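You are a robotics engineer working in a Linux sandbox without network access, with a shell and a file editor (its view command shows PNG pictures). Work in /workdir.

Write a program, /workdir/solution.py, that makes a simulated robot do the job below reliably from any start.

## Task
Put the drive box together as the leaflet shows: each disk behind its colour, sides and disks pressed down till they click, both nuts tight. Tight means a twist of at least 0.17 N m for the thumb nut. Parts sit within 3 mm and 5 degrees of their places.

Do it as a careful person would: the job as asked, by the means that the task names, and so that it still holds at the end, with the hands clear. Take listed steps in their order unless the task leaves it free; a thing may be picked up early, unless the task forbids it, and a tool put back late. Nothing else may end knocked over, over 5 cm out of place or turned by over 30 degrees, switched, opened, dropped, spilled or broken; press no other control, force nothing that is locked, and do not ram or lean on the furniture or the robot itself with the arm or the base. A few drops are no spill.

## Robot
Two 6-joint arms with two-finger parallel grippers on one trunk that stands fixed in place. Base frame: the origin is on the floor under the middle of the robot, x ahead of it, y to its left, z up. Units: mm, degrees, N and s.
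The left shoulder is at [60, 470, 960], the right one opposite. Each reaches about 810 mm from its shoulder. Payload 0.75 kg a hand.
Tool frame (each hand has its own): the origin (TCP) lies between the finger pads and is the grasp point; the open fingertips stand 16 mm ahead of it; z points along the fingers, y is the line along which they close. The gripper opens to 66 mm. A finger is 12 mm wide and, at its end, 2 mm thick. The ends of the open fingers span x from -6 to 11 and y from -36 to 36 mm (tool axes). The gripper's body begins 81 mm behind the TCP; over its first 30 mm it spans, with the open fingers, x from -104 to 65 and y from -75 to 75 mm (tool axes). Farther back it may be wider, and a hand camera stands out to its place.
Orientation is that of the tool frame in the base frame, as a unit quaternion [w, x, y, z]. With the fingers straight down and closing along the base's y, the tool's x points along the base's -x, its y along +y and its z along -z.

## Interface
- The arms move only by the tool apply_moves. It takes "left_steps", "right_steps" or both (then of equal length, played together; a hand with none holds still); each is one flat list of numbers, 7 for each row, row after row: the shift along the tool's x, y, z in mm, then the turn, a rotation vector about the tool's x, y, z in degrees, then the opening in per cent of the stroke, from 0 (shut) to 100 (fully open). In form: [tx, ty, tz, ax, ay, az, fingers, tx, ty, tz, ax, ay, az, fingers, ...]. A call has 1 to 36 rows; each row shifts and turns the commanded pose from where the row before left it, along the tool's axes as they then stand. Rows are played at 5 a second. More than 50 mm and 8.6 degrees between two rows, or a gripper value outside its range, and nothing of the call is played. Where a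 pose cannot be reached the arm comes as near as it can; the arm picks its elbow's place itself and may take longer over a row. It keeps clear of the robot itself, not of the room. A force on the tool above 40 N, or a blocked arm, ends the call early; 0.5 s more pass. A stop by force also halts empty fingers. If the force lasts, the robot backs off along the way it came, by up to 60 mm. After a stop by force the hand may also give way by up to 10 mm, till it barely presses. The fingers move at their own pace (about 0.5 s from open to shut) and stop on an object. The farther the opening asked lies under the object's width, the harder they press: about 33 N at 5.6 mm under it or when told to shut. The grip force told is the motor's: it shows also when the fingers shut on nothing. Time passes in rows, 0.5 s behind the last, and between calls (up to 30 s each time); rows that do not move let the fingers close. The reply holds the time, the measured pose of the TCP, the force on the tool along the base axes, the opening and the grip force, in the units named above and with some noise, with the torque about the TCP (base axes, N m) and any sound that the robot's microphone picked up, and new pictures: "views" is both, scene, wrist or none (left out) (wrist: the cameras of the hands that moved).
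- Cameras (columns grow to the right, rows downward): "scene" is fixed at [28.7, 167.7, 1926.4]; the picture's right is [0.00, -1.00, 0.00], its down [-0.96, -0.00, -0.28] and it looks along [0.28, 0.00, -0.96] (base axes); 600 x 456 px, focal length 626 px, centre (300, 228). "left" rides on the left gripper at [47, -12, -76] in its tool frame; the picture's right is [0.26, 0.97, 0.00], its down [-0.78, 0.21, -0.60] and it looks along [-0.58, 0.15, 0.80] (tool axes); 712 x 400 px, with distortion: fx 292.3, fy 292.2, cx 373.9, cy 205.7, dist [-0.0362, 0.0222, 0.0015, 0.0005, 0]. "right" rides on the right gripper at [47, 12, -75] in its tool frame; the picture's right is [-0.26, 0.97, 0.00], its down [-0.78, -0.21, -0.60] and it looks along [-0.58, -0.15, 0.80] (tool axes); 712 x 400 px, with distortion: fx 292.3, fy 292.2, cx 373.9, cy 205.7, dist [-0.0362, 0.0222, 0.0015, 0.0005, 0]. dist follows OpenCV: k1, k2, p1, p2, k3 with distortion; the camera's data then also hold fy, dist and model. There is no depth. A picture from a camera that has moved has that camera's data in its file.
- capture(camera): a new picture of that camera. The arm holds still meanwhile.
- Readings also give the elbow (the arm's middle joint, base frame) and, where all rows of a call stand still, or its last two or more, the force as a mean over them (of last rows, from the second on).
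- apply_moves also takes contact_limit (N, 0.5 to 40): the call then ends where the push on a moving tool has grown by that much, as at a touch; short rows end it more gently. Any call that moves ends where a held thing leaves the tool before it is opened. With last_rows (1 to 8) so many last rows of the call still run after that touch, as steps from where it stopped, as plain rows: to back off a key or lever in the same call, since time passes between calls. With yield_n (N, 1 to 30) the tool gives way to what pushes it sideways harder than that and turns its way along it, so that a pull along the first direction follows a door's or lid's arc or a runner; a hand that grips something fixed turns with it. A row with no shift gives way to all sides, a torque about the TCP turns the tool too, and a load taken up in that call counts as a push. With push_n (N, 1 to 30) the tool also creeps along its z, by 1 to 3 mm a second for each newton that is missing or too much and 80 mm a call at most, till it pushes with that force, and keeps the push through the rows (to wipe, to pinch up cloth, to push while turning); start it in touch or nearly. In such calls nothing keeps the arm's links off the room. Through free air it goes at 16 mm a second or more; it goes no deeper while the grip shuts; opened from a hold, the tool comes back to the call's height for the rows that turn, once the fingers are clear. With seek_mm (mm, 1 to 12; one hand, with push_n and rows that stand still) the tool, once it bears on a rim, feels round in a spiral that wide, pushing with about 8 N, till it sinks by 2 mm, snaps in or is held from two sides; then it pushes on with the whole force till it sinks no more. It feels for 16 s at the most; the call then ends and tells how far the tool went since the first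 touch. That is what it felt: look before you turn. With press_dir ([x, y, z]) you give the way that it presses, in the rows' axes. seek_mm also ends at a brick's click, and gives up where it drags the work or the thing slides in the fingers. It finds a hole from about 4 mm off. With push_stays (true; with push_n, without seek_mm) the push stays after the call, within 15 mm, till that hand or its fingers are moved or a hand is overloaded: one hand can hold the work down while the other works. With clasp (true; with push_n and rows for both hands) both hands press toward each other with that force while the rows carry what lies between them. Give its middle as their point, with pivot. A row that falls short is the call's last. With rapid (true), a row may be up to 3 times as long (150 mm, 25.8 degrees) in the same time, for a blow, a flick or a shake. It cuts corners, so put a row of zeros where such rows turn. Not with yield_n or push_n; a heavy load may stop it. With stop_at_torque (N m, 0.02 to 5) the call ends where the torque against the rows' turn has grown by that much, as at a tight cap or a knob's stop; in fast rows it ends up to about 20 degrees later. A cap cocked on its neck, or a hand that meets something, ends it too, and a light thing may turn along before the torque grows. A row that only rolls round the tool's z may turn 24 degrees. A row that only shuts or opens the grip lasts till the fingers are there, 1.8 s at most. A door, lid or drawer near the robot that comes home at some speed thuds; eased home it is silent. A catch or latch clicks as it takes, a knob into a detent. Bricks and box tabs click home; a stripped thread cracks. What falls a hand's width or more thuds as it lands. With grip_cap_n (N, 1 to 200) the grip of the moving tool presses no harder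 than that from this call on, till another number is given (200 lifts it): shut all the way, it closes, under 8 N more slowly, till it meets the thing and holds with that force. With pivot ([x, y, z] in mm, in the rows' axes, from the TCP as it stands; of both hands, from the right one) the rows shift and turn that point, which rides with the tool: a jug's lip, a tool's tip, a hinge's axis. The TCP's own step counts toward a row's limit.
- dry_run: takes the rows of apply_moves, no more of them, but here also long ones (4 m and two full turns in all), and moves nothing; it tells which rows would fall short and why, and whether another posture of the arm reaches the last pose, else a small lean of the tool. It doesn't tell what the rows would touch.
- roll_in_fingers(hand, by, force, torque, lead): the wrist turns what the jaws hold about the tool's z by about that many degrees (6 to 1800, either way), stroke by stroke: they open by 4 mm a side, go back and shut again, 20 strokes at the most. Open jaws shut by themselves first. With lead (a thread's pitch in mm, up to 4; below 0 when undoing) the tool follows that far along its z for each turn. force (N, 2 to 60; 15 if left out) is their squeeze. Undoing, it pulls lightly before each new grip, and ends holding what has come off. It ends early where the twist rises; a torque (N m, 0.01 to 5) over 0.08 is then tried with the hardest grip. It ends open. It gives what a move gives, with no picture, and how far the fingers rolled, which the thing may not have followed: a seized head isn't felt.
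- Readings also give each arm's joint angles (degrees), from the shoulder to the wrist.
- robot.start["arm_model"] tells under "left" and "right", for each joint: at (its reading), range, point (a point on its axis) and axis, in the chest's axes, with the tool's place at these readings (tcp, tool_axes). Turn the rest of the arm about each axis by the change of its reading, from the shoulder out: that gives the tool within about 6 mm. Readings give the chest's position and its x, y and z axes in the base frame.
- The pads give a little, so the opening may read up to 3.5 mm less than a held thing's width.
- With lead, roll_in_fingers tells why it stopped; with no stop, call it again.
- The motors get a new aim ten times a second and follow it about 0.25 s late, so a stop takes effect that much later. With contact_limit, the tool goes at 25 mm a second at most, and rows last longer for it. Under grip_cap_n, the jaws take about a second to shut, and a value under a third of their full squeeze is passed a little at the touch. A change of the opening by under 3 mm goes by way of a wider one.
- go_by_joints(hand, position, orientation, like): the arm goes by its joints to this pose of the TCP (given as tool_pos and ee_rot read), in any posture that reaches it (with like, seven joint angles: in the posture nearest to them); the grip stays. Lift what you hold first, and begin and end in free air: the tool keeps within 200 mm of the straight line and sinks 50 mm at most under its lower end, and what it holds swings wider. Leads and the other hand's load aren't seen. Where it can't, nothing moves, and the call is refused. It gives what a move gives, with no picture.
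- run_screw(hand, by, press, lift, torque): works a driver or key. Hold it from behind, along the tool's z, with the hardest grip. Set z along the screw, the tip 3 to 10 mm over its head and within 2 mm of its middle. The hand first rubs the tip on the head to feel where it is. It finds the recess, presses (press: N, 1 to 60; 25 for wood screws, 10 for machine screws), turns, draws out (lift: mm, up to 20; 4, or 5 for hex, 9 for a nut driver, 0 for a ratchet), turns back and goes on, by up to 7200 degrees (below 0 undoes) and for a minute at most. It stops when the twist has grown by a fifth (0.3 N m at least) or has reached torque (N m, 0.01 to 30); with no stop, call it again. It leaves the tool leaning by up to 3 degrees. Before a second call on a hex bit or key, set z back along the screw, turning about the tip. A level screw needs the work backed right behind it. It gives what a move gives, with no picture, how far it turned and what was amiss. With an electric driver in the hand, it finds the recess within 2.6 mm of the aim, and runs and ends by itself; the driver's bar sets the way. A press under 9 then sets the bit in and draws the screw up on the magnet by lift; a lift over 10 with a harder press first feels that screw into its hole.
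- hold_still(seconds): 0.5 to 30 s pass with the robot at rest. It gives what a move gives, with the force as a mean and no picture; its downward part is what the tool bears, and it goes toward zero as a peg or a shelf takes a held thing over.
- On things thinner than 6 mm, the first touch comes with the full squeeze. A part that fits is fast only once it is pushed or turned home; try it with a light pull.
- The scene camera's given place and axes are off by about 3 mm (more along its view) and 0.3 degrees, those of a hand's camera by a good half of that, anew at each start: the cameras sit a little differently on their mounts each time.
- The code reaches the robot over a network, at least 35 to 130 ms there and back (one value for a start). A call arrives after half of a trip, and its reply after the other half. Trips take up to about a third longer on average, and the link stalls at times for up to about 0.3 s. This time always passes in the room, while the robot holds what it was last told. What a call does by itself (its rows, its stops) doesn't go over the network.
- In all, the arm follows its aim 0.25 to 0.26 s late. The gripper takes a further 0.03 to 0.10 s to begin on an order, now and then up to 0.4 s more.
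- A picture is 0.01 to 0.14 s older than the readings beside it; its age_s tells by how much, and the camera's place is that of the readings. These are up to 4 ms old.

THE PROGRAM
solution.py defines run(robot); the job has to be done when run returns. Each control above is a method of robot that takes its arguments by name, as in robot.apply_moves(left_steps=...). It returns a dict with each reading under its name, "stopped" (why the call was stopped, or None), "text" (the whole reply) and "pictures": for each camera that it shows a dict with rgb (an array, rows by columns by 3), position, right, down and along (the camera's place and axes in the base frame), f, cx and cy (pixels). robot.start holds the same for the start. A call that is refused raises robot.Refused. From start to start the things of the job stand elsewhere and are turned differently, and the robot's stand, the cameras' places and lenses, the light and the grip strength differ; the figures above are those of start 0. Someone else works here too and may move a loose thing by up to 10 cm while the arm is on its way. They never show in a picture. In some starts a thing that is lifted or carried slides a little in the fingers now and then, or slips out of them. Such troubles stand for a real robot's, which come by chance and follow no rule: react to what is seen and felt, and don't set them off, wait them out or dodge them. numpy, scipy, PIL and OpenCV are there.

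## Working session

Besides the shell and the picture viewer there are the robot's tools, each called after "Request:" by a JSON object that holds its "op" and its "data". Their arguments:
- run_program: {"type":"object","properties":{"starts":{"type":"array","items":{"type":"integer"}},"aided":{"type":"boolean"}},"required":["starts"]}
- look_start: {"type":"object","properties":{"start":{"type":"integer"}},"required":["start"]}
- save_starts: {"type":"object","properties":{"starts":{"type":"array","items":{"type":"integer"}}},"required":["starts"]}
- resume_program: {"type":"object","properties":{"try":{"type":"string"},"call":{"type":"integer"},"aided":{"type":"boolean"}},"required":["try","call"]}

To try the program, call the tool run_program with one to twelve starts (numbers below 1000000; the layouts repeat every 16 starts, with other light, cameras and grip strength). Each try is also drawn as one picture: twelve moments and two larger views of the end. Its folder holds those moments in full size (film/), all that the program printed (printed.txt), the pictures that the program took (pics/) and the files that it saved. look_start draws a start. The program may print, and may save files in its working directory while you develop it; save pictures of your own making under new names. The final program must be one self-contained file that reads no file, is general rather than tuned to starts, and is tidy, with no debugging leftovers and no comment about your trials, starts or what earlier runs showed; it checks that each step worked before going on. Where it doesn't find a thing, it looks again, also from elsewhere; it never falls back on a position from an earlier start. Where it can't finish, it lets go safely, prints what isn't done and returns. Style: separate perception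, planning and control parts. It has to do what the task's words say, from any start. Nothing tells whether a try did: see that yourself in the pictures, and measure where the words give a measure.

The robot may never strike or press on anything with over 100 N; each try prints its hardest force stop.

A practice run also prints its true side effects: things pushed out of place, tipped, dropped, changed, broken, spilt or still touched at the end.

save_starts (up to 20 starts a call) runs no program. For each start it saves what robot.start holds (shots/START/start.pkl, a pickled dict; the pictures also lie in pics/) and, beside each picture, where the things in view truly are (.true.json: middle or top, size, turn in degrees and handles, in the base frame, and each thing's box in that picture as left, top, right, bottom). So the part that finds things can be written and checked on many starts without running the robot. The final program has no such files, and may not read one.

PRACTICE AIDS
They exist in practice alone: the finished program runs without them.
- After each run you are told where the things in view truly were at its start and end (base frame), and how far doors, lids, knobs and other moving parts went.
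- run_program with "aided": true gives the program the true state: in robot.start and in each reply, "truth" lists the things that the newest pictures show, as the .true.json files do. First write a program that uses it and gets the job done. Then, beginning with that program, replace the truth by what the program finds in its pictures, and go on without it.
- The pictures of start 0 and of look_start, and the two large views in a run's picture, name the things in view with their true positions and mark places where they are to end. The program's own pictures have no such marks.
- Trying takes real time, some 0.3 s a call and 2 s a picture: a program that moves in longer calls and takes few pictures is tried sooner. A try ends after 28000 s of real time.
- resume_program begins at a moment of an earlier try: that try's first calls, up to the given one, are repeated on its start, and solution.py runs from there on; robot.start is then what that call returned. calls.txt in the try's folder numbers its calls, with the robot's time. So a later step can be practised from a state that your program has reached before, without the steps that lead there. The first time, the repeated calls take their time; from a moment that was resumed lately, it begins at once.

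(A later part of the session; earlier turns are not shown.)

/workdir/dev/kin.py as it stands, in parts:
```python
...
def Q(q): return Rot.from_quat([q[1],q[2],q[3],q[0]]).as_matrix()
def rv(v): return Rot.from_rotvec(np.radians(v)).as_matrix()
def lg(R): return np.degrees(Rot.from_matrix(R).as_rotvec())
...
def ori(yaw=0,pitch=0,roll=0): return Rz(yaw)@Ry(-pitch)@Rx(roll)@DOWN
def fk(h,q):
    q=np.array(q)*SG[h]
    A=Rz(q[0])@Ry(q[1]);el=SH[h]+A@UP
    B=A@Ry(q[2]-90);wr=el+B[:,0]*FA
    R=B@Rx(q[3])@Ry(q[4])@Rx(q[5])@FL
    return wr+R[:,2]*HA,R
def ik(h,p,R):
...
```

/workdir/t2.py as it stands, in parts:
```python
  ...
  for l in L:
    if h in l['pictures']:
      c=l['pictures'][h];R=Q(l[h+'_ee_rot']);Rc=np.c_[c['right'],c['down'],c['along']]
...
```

```bash
cd /workdir; cat > dev/exlib.py <<'E'
class Ex:
    def __init__(s,robot):
        s.r=robot; s.last=robot.start; s.log=[]
        s.cmd={h:s.pose(h) for h in('left','right')}
        s.rec('start',robot.start)
    def rec(s,tag,rep):
        s.last={**s.last,**rep}
        d=dict(rep); d['tag']=tag; d['cmd']={h:(c[0].copy(),c[1].copy()) for h,c in s.cmd.items()}
        s.log.append(d); return rep
    def pose(s,h): return np.array(s.last[h+'_tool_pos'],float),Q(s.last[h+'_ee_rot'])
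    def move(s,h,p,R=None,g=100,step=40,ang=8,tag='',extra=0,quiet=False,joint=False,ok=False,**kw):
        p0,R0=s.cmd[h]; p=np.array(p,float); R=R0 if R is None else R
        w=lg(R0.T@R)
        n=int(max(1,np.ceil(np.linalg.norm(p-p0)/step),np.ceil(np.linalg.norm(w)/ang)))
        while 1:
            if joint:
                a,b=ik(h,p0,R0),ik(h,p,R); P=[fk(h,a+(b-a)*i/n) for i in range(n+1)]
            else: P=[(p0+(p-p0)*i/n,R0@rv(w*i/n)) for i in range(n+1)]
            rows=[[*(A[1].T@(B[0]-A[0])),*lg(A[1].T@B[1]),g] for A,B in zip(P,P[1:])]
            r=np.array(rows)
            if np.linalg.norm(r[:,:3],axis=1).max()<49 and np.linalg.norm(r[:,3:6],axis=1).max()<8.5: break
            n+=1
        rows+=[[0,0,0,0,0,0,g]]*extra
        s.cmd[h]=(p,R)
        while rows:
            k=dict(kw)
            if len(rows)>36: k.pop('views',None)
            rep=s.r.apply_moves(**{h+'_steps':[float(x) for r in rows[:36] for x in r]},**k); rows=rows[36:]
            s.rec(tag,rep)
            if 'out of reach' in rep['text']: raise RuntimeError([x for x in rep['text'].split('\n') if 'reach' in x])
            if rep['stopped']:
                print('STOP',rep['stopped'])
                if not ok: raise RuntimeError('stop')
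                break
        pm,Rm=s.pose(h)
        if not quiet: print(len(s.log)-1,tag,h,'t',rep['time_s'],'cmd',p,'err',pm-p,lg(Rm@R.T),'F',rep[h+'_contact_force'],'w',rep[h+'_width'],rep[h+'_grip_force'],[(k,v) for k,v in rep.items() if 'sound' in k or 'hear' in k])
        if rep['stopped']: s.cmd[h]=s.pose(h)
        return rep
    def truth(s,name): return [a for a in s.last['truth'] if a['name']==name]
    def save(s): pickle.dump(s.log,open('log.pkl','wb'))
def lookpose(h,target,dist,yaw=0,pitch=0,roll=0,ax=-.35):
    R=ori(yaw,pitch,roll); sg=1 if h=='left' else -1
    c=np.array([47,-12*sg,-76.]); a=np.array([ax,.12*sg,.9]); a/=np.linalg.norm(a)
    return np.array(target)-R@(c+a*dist),R
def okq(q): return q is not None and q[2]>24 and q[2]<150 and 25<q[4]<120 and abs(q[5])<170 and abs(q[3])<120 and q[1]<68
E
cat > dev/e2.py <<'E'
def plan(B):
    V=[('right',np.array([300,-560,1000.]),ori())]
    def add(h,t,d,yaw,pitch,roll=0,ax=-.35): V.append((h,*lookpose(h,B+np.array(t),d,yaw,pitch,roll,ax)))
    l='left'
    for y in (100,0,-60): add(l,[0,y,0],330,0,0)
    add(l,[0,0,0],270,-60,0); add(l,[0,0,0],270,-90,0);add(l,[0,0,0],270,-30,10);add(l,[0,0,0],260,0,0);add(l,[-20,0,10],160,0,0);add(l,[20,0,10],160,0,0);add(l,[0,0,0],260,0,-12);add(l,[0,0,0],270,60,0);add(l,[0,0,0],270,90,0)
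    add(l,[-120,0,10],270,90,0);add(l,[-120,0,10],170,90,0);add(l,[-120,0,10],150,45,0);add(l,[-120,0,10],125,0,0);add(l,[-120,0,10],150,0,30);add(l,[-120,0,10],160,-60,25);add(l,[-120,0,10],270,-40,0)
    add(l,[-5,160,100],190,0,0)
    for x in (-60,0,55): add(l,[x,153,100],150,90,0)
    for x in (45,-55): add(l,[x,153,80],220,90,25)
    for x in (-55,45): add(l,[x,175,110],135,90,-20)
    add(l,[-5,175,110],150,0,-15)
    for x in (-55,45): add(l,[x,202,100],150,-90,0)
    for x in (45,-55): add(l,[x,202,70],200,-90,25)
    add(l,[-5,202,100],230,-45,0)
    add(l,[78,296,10],260,0,0);add(l,[48,296,10],200,0,10);add(l,[120,310,10],200,0,20);add(l,[78,296,10],260,-50,10)
    add(l,[-20,100,100],200,0,10);add(l,[0,100,125],150,0,30);add(l,[0,-100,125],150,-30,30)
    add(l,[-40,-172,80],190,-60,20);add(l,[-40,-172,80],190,-90,25);add(l,[-40,-226,90],170,-60,30);add(l,[80,-160,90],200,-60,30)
    add(l,[0,0,100],250,-30,20)
    for y,z,x in ((100,190,320),(0,190,320),(-100,190,300),(-100,120,280),(0,120,280),(100,120,280)): add(l,[x,y,z],220,-20,30,0,-.65)
    V.append(('left',np.array([300,560,1000.]),ori()))
    r='right'
    add(r,[0,-230,50],300,30,10);add(r,[80,-250,90],180,60,25);add(r,[80,-286,60],220,90,35);add(r,[-40,-286,60],220,90,35);add(r,[-40,-250,90],170,45,20);add(r,[-40,-190,90],170,45,20);add(r,[-40,-200,80],190,0,25)
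    add(r,[-130,-210,10],240,30,10);add(r,[-130,-245,10],130,20,10);add(r,[-130,-230,10],150,20,35);add(r,[-130,-210,10],270,30,10)
    add(r,[0,-230,100],250,30,20)
    for y,z,x in ((-170,190,300),(-170,120,280)): add(r,[x,y,z],220,15,30,0,-.65)
    return V
def run(robot):
    e=Ex(robot)
    B=np.array(e.truth('drive box base')[0]['centre']);B[2]=752
    try:
        for h,p,R in plan(B):
            if not okq(ik(h,p,R)): print('skip',p); continue
            e.move(h,p,R,views='wrist',extra=3,tag='look',quiet=True,joint=True)
        e.rec('scene',robot.capture(camera='scene'))
    finally: e.save()
if __name__=='__main__':
    B=np.array([420,125,752.])
    for i,(h,p,R) in enumerate(plan(B)):
        if not okq(ik(h,p,R)): print(i,h,(p-B).round(),ik(h,p,R))
E
cat dev/kin.py dev/exlib.py dev/e2.py > solution.py; python3 solution.py
```

```text
18 left [-147.   31.   71.] [ 54.64  10.89 132.11  10.67  12.3  -15.29]
48 left [182. -70. 237.] None
65 right [ 180. -190.  237.] None
```

Request:
{"op": "run_program", "data": {"starts": [1], "aided": true}}

```text
start 1: the program ran to its end; ended at 140 s after 65 calls; force stops 0; side effects: none; picture: runs/005_start1/film.png
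truly, at the start (base frame, mm): backplane board middle [300.0, 125.0, 764.0], turned -90.0 degrees; fan cassette middle [380.0, -161.0, 802.0], turned -90.0 degrees; dust filter middle [380.0, -101.0, 802.0], turned -90.0 degrees; controller card middle [380.0, -47.0, 802.0], turned -90.0 degrees; drive box lid middle [498.0, 421.0, 762.0], turned 14.0 degrees; front side panel middle [415.0, 327.0, 807.0], turned 0.0 degrees; rear side panel middle [415.0, 278.0, 807.0], turned 0.0 degrees; red disk drive middle [500.0, -119.0, 805.0], turned -90.0 degrees; yellow disk drive middle [500.0, -35.0, 805.0], turned -90.0 degrees; green disk drive middle [500.0, -161.0, 805.0], turned -90.0 degrees; blue disk drive middle [500.0, -77.0, 805.0], turned -90.0 degrees; thumb nut middle [290.0, -50.0, 760.0], turned -90.0 degrees; thumb nut middle [290.0, -120.0, 760.0], turned -90.0 degrees; drive box base middle [420.0, 125.0, 821.0], turned -90.0 degrees; blue job board middle [405.0, 125.0, 762.0], turned -90.0 degrees; drive box leaflet middle [715.0, 105.0, 873.0], turned -100.0 degrees
truly, at the end (base frame, mm): backplane board middle [300.0, 125.0, 764.0], turned -90.0 degrees; fan cassette middle [380.0, -161.0, 802.0], turned -90.0 degrees; dust filter middle [380.0, -101.0, 802.0], turned -90.0 degrees; controller card middle [380.0, -47.0, 802.0], turned -90.0 degrees; drive box lid middle [498.0, 421.0, 762.0], turned 14.0 degrees; front side panel middle [415.0, 327.0, 807.0], turned 0.0 degrees; rear side panel middle [415.0, 278.0, 807.0], turned 0.0 degrees; red disk drive middle [500.0, -119.0, 805.0], turned -90.0 degrees; yellow disk drive middle [500.0, -35.0, 805.0], turned -90.0 degrees; green disk drive middle [500.0, -161.0, 805.0], turned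 -90.0 degrees; blue disk drive middle [500.0, -77.0, 805.0], turned -90.0 degrees; thumb nut middle [290.0, -50.0, 760.0], turned -90.0 degrees; thumb nut middle [290.0, -120.0, 760.0], turned -90.0 degrees; drive box leaflet middle [715.0, 105.0, 873.0], turned -100.0 degrees; drive box base middle [420.0, 125.0, 821.0], turned -90.0 degrees; blue job board middle [405.0, 125.0, 762.0], turned -90.0 degrees
skip [273.31 155.76 822.78]
skip [602.45  55.4  989.21]
skip [600.24 -65.04 989.21]
```

```bash
cd /workdir; cat > dev/vl.py <<'E'
import sys,cv2,numpy as np,pickle,glob
# usage: vl.py run scale cols idx[cam][:crop(in upright coords)] ...  -> pics/a.png
def tile(ims,cols,out='/workdir/pics/a.png'):
    H=max(i.shape[0] for i in ims);W=max(i.shape[1] for i in ims)
    ims=[cv2.copyMakeBorder(i,0,H-i.shape[0],0,W-i.shape[1],0) for i in ims]
    while len(ims)%cols: ims.append(ims[0]*0)
    cv2.imwrite(out,np.vstack([np.hstack(ims[i:i+cols]) for i in range(0,len(ims),cols)]))
if __name__=='__main__':
  L=pickle.load(open(glob.glob(f'/workdir/runs/{sys.argv[1]}*/log.pkl')[0],'rb'));sc,cols=float(sys.argv[2]),int(sys.argv[3])
  ims=[]
  for f in sys.argv[4:]:
    crop=None
    if ':' in f: f,crop=f.split(':'); crop=list(map(int,crop.split(',')))
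    cam={'l':'left','r':'right','s':'scene'}.get(f[-1]); i=int(f[:-1] if cam else f)
    P=L[i]['pictures'];cam=cam or list(P)[0]
    im=P[cam]['rgb'][...,::-1]
    if cam!='scene': im=im[::-1,::-1]
    if crop: im=im[crop[1]:crop[3],crop[0]:crop[2]]
    im=((im/255.)**.7*255).astype(np.uint8)
    im=cv2.resize(im,None,fx=sc,fy=sc,interpolation=cv2.INTER_CUBIC if sc>1 else cv2.INTER_AREA)
    cv2.putText(im,f,(3,18),0,.6,(0,255,255),2);ims.append(im)
  tile(ims,cols)
E
python3 dev/vl.py 005 0.4 6 $(seq 2 37)
```

```text
(no output)
```

View /workdir/pics/a.png

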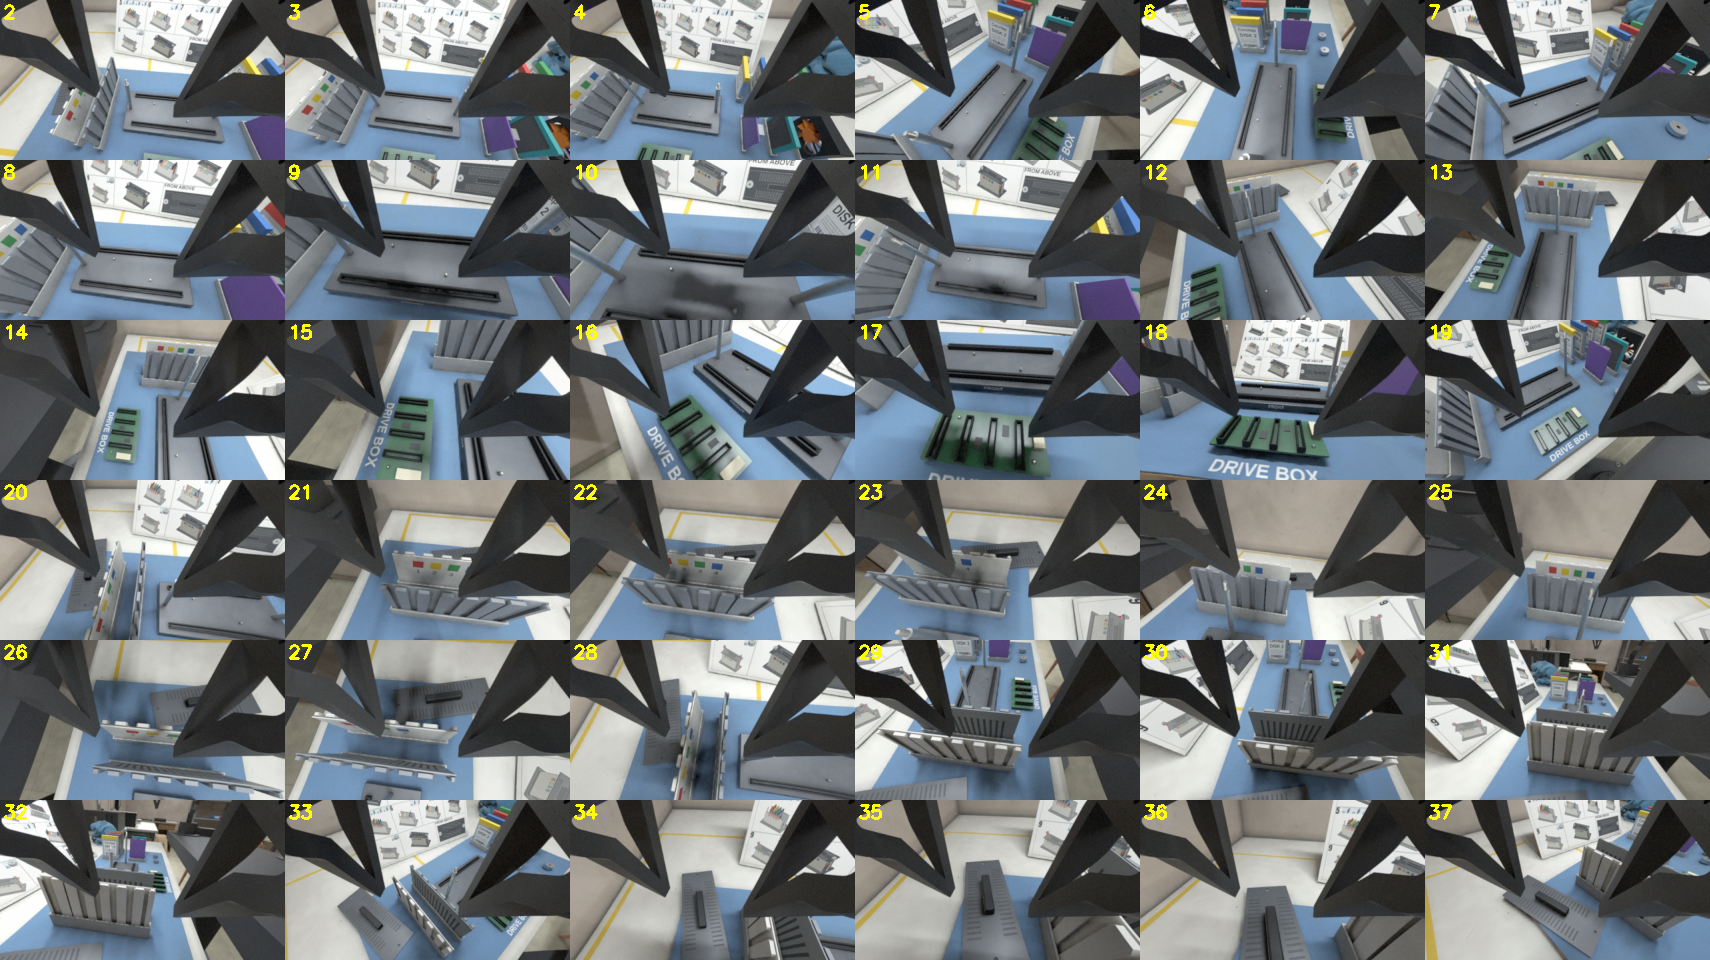

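```bash
cd /workdir; python3 dev/vl.py 005 0.4 6 $(seq 38 64); cp pics/a.png pics/b.png;  python3 dev/vl.py 005 2 2 46:150,100,600,400 47:150,100,600,400 48:150,50,600,350 49:150,100,600,400
```

```text
(no output)
```

View /workdir/pics/b.png

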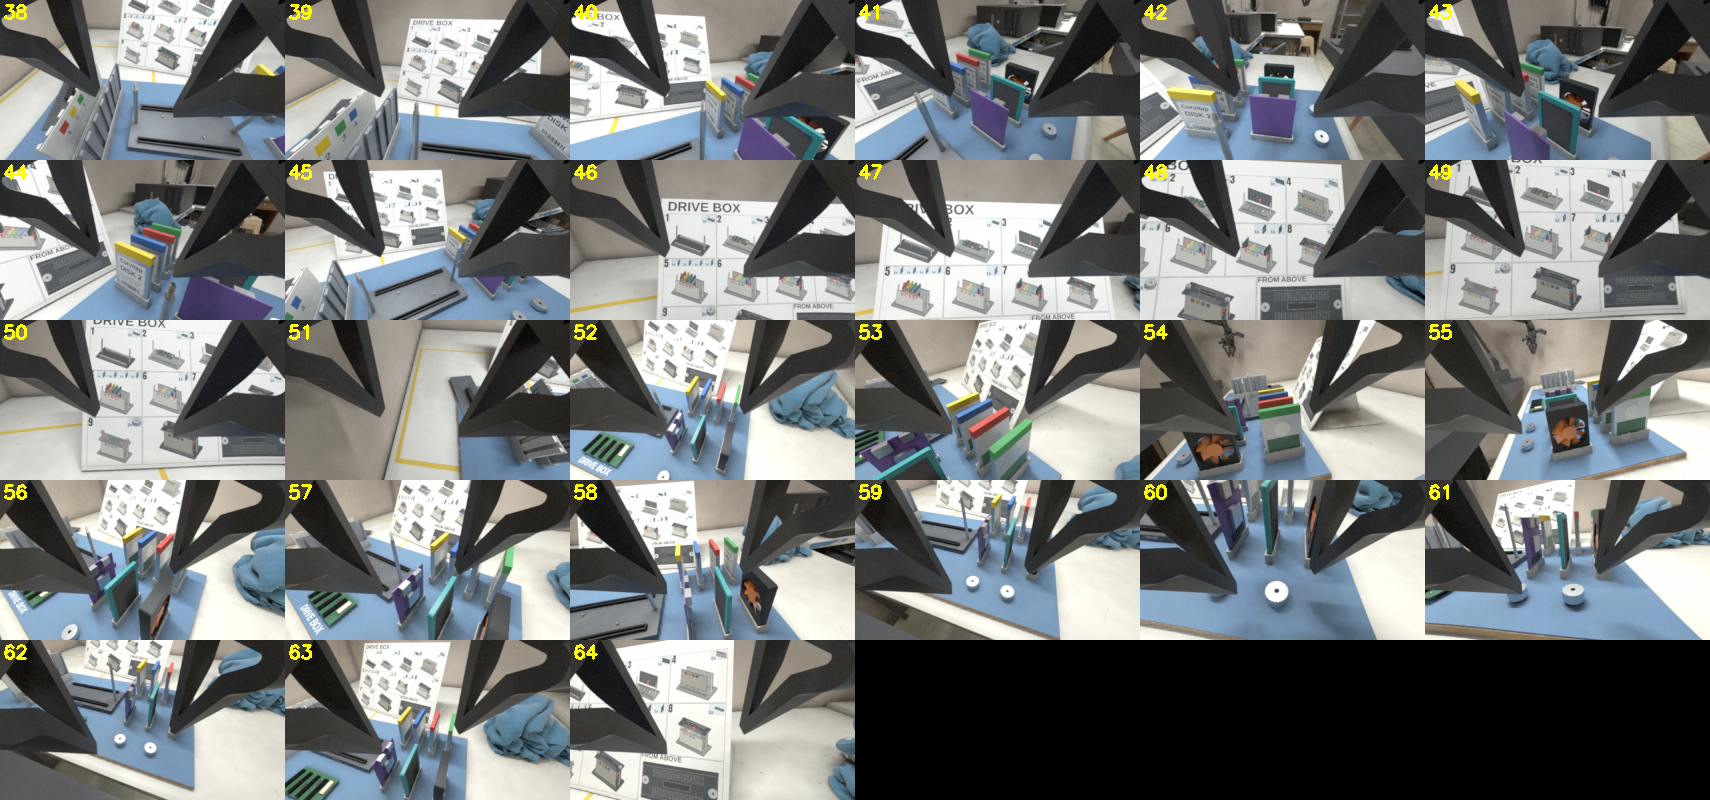

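View /workdir/pics/a.png

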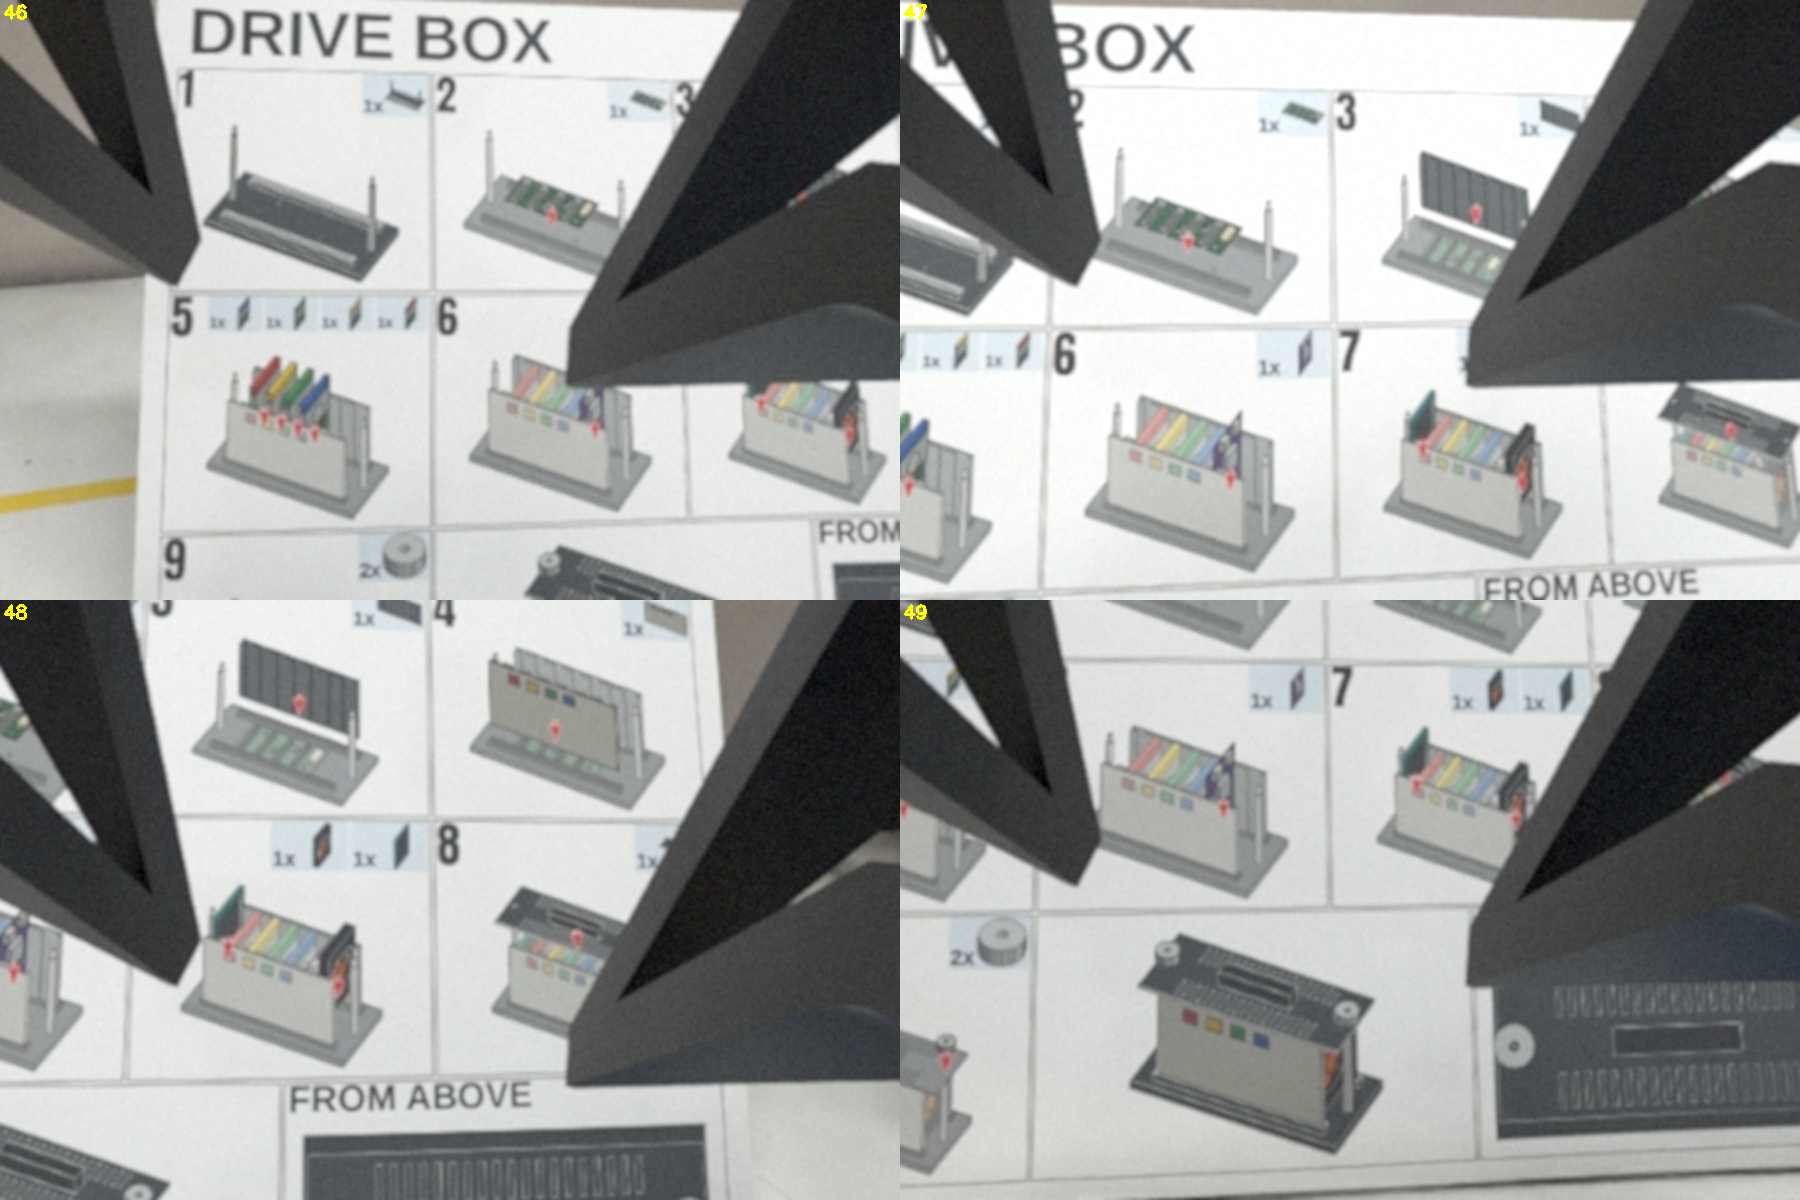

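```bash
cd /workdir; python3 dev/vl.py 005 2 2 9:80,140,530,400 15:200,140,650,400 17:130,140,580,400 18:130,140,580,400; cp pics/a.png pics/b.png;  python3 dev/vl.py 005 2.1 2 22:110,170,540,400 27:20,170,450,400 29:40,170,470,400 32:60,150,490,380
```

```text
(no output)
```

View /workdir/pics/b.png

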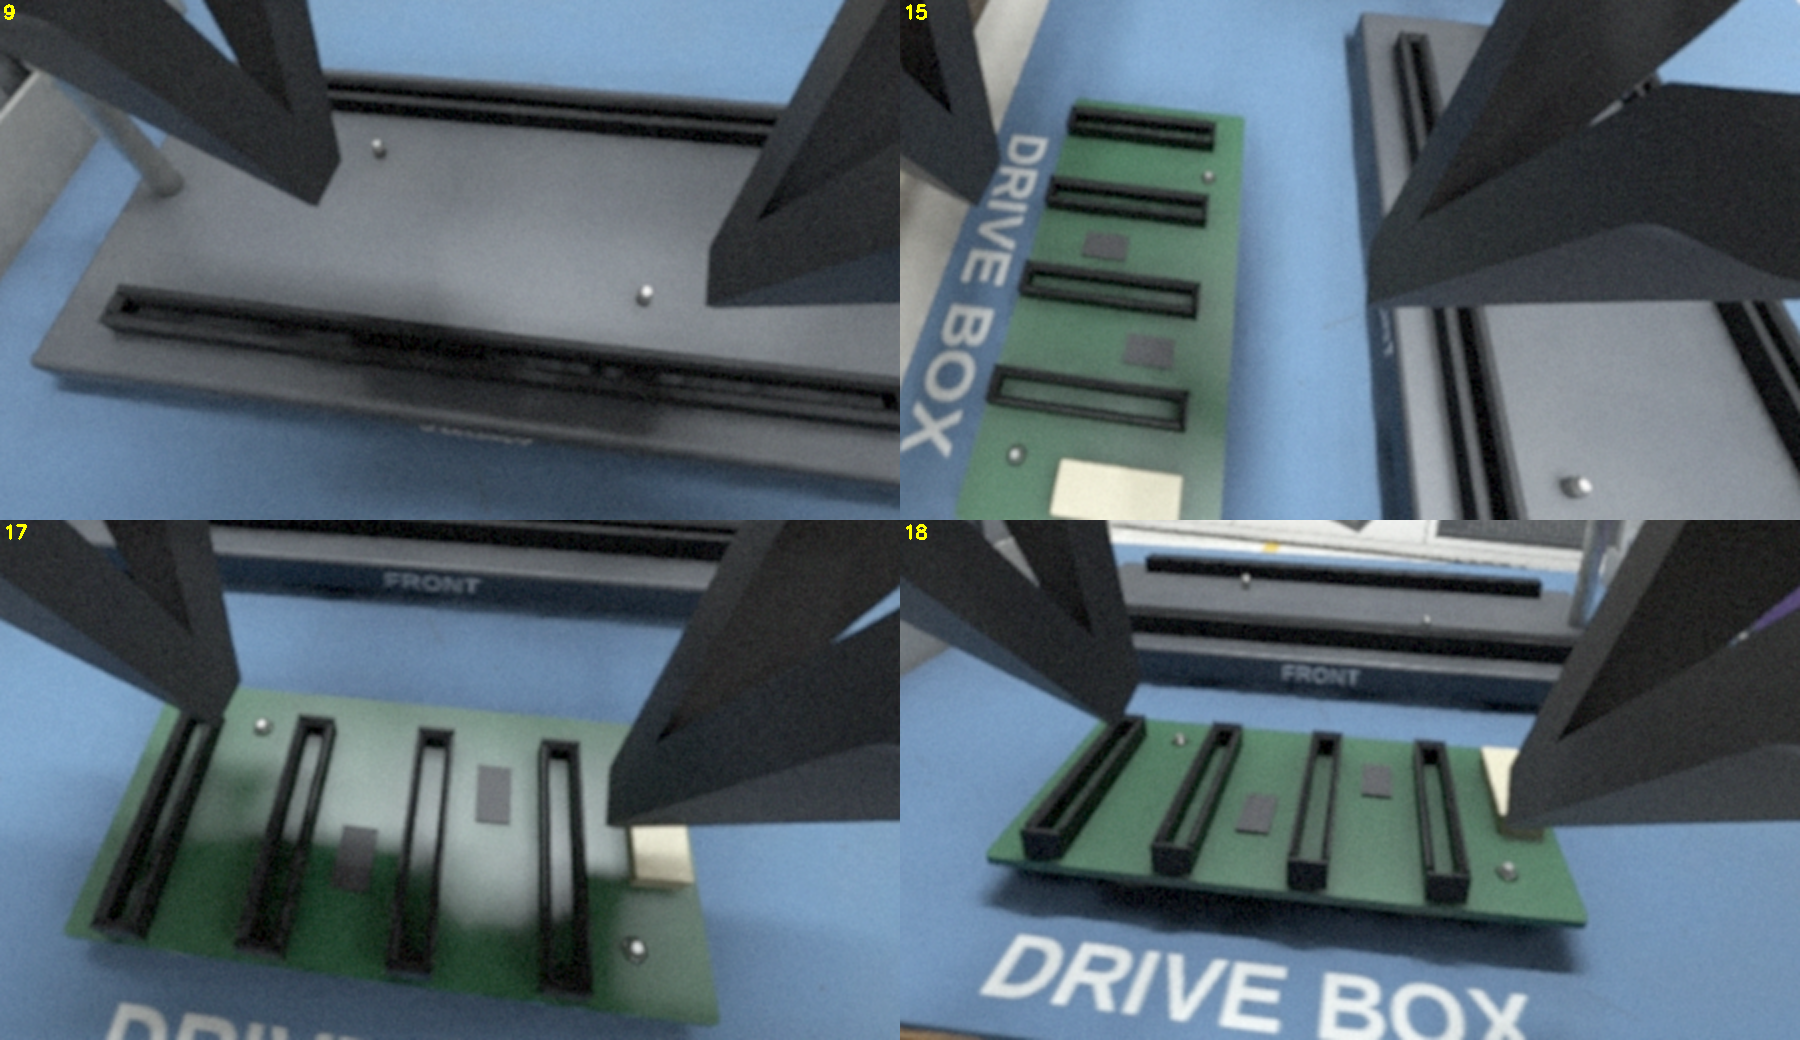

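View /workdir/pics/a.png

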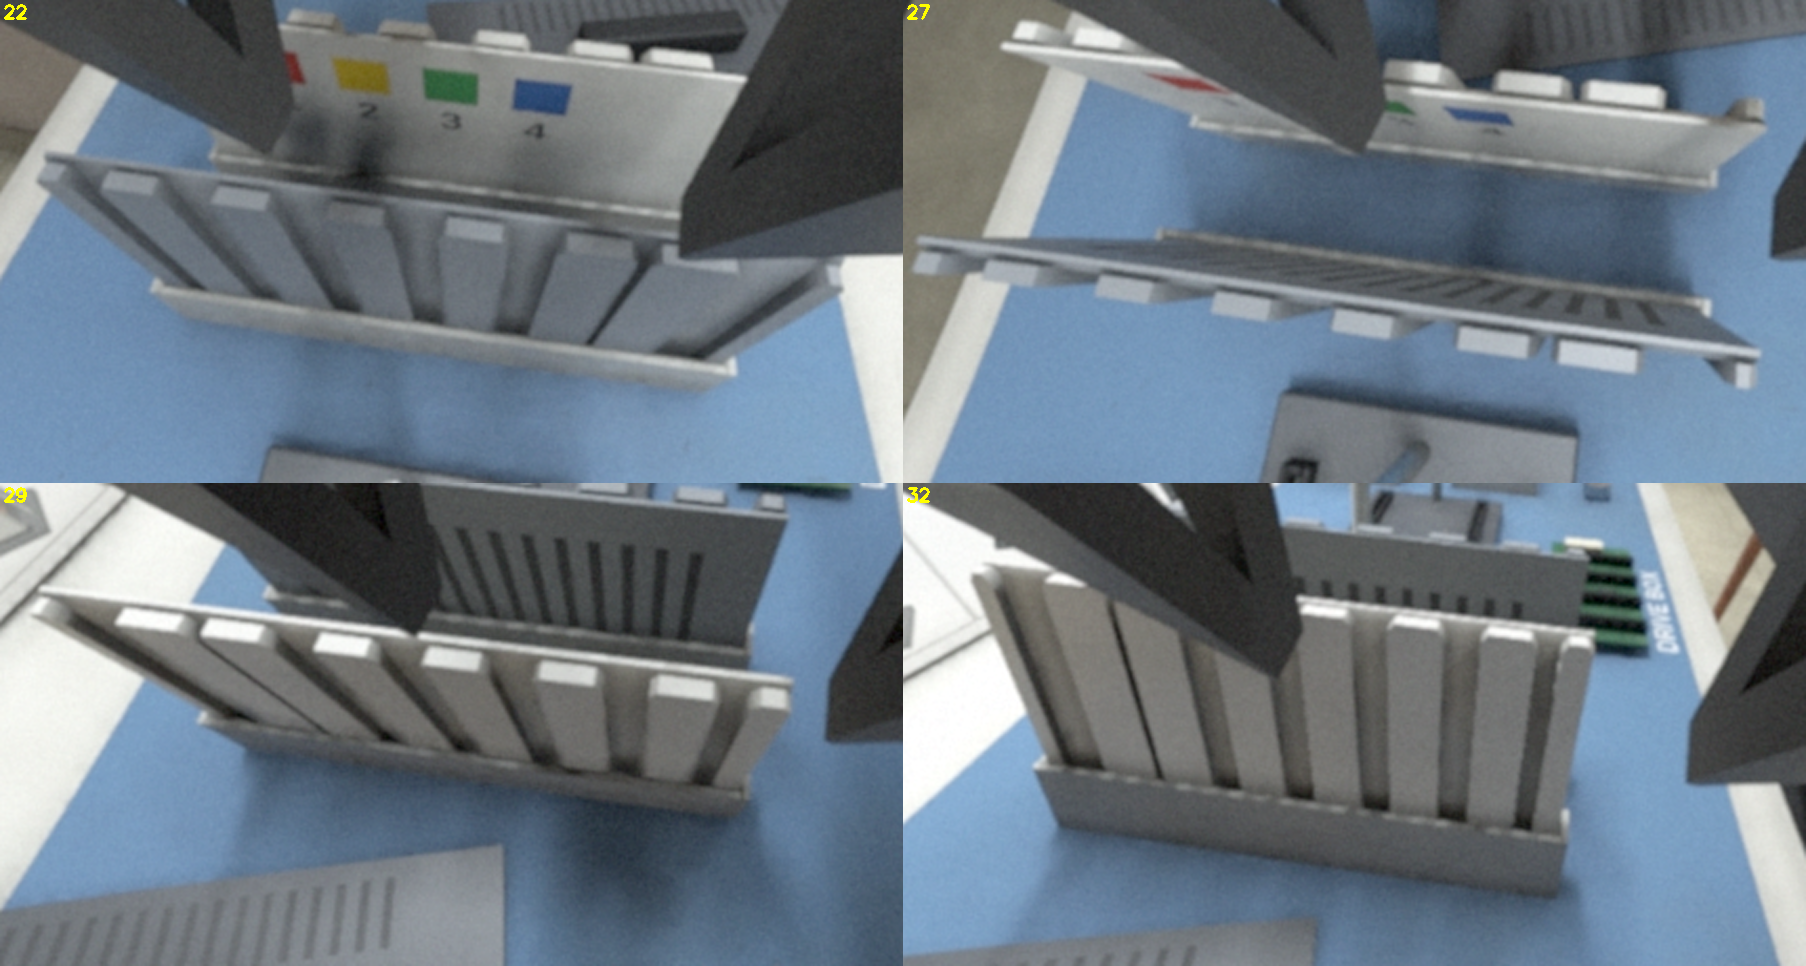

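```bash
cd /workdir; python3 dev/vl.py 005 2.6 3 42:50,160,280,390 55:260,150,490,380 57:160,170,390,400 58:220,170,450,400 61:250,150,480,380 35:200,140,430,370 39:220,200,335,315; python3 dev/vl.py 005 2.6 3 42:50,160,280,390 55:260,150,490,380 57:160,170,390,400 58:220,170,450,400 61:250,150,480,380 35:200,140,430,370;  cp pics/a.png pics/b.png; python3 dev/vl.py 005 5 4 39:290,220,370,320 25:300,200,380,300 60:300,235,380,335 44:390,290,470,390
```

```text
(no output)
```

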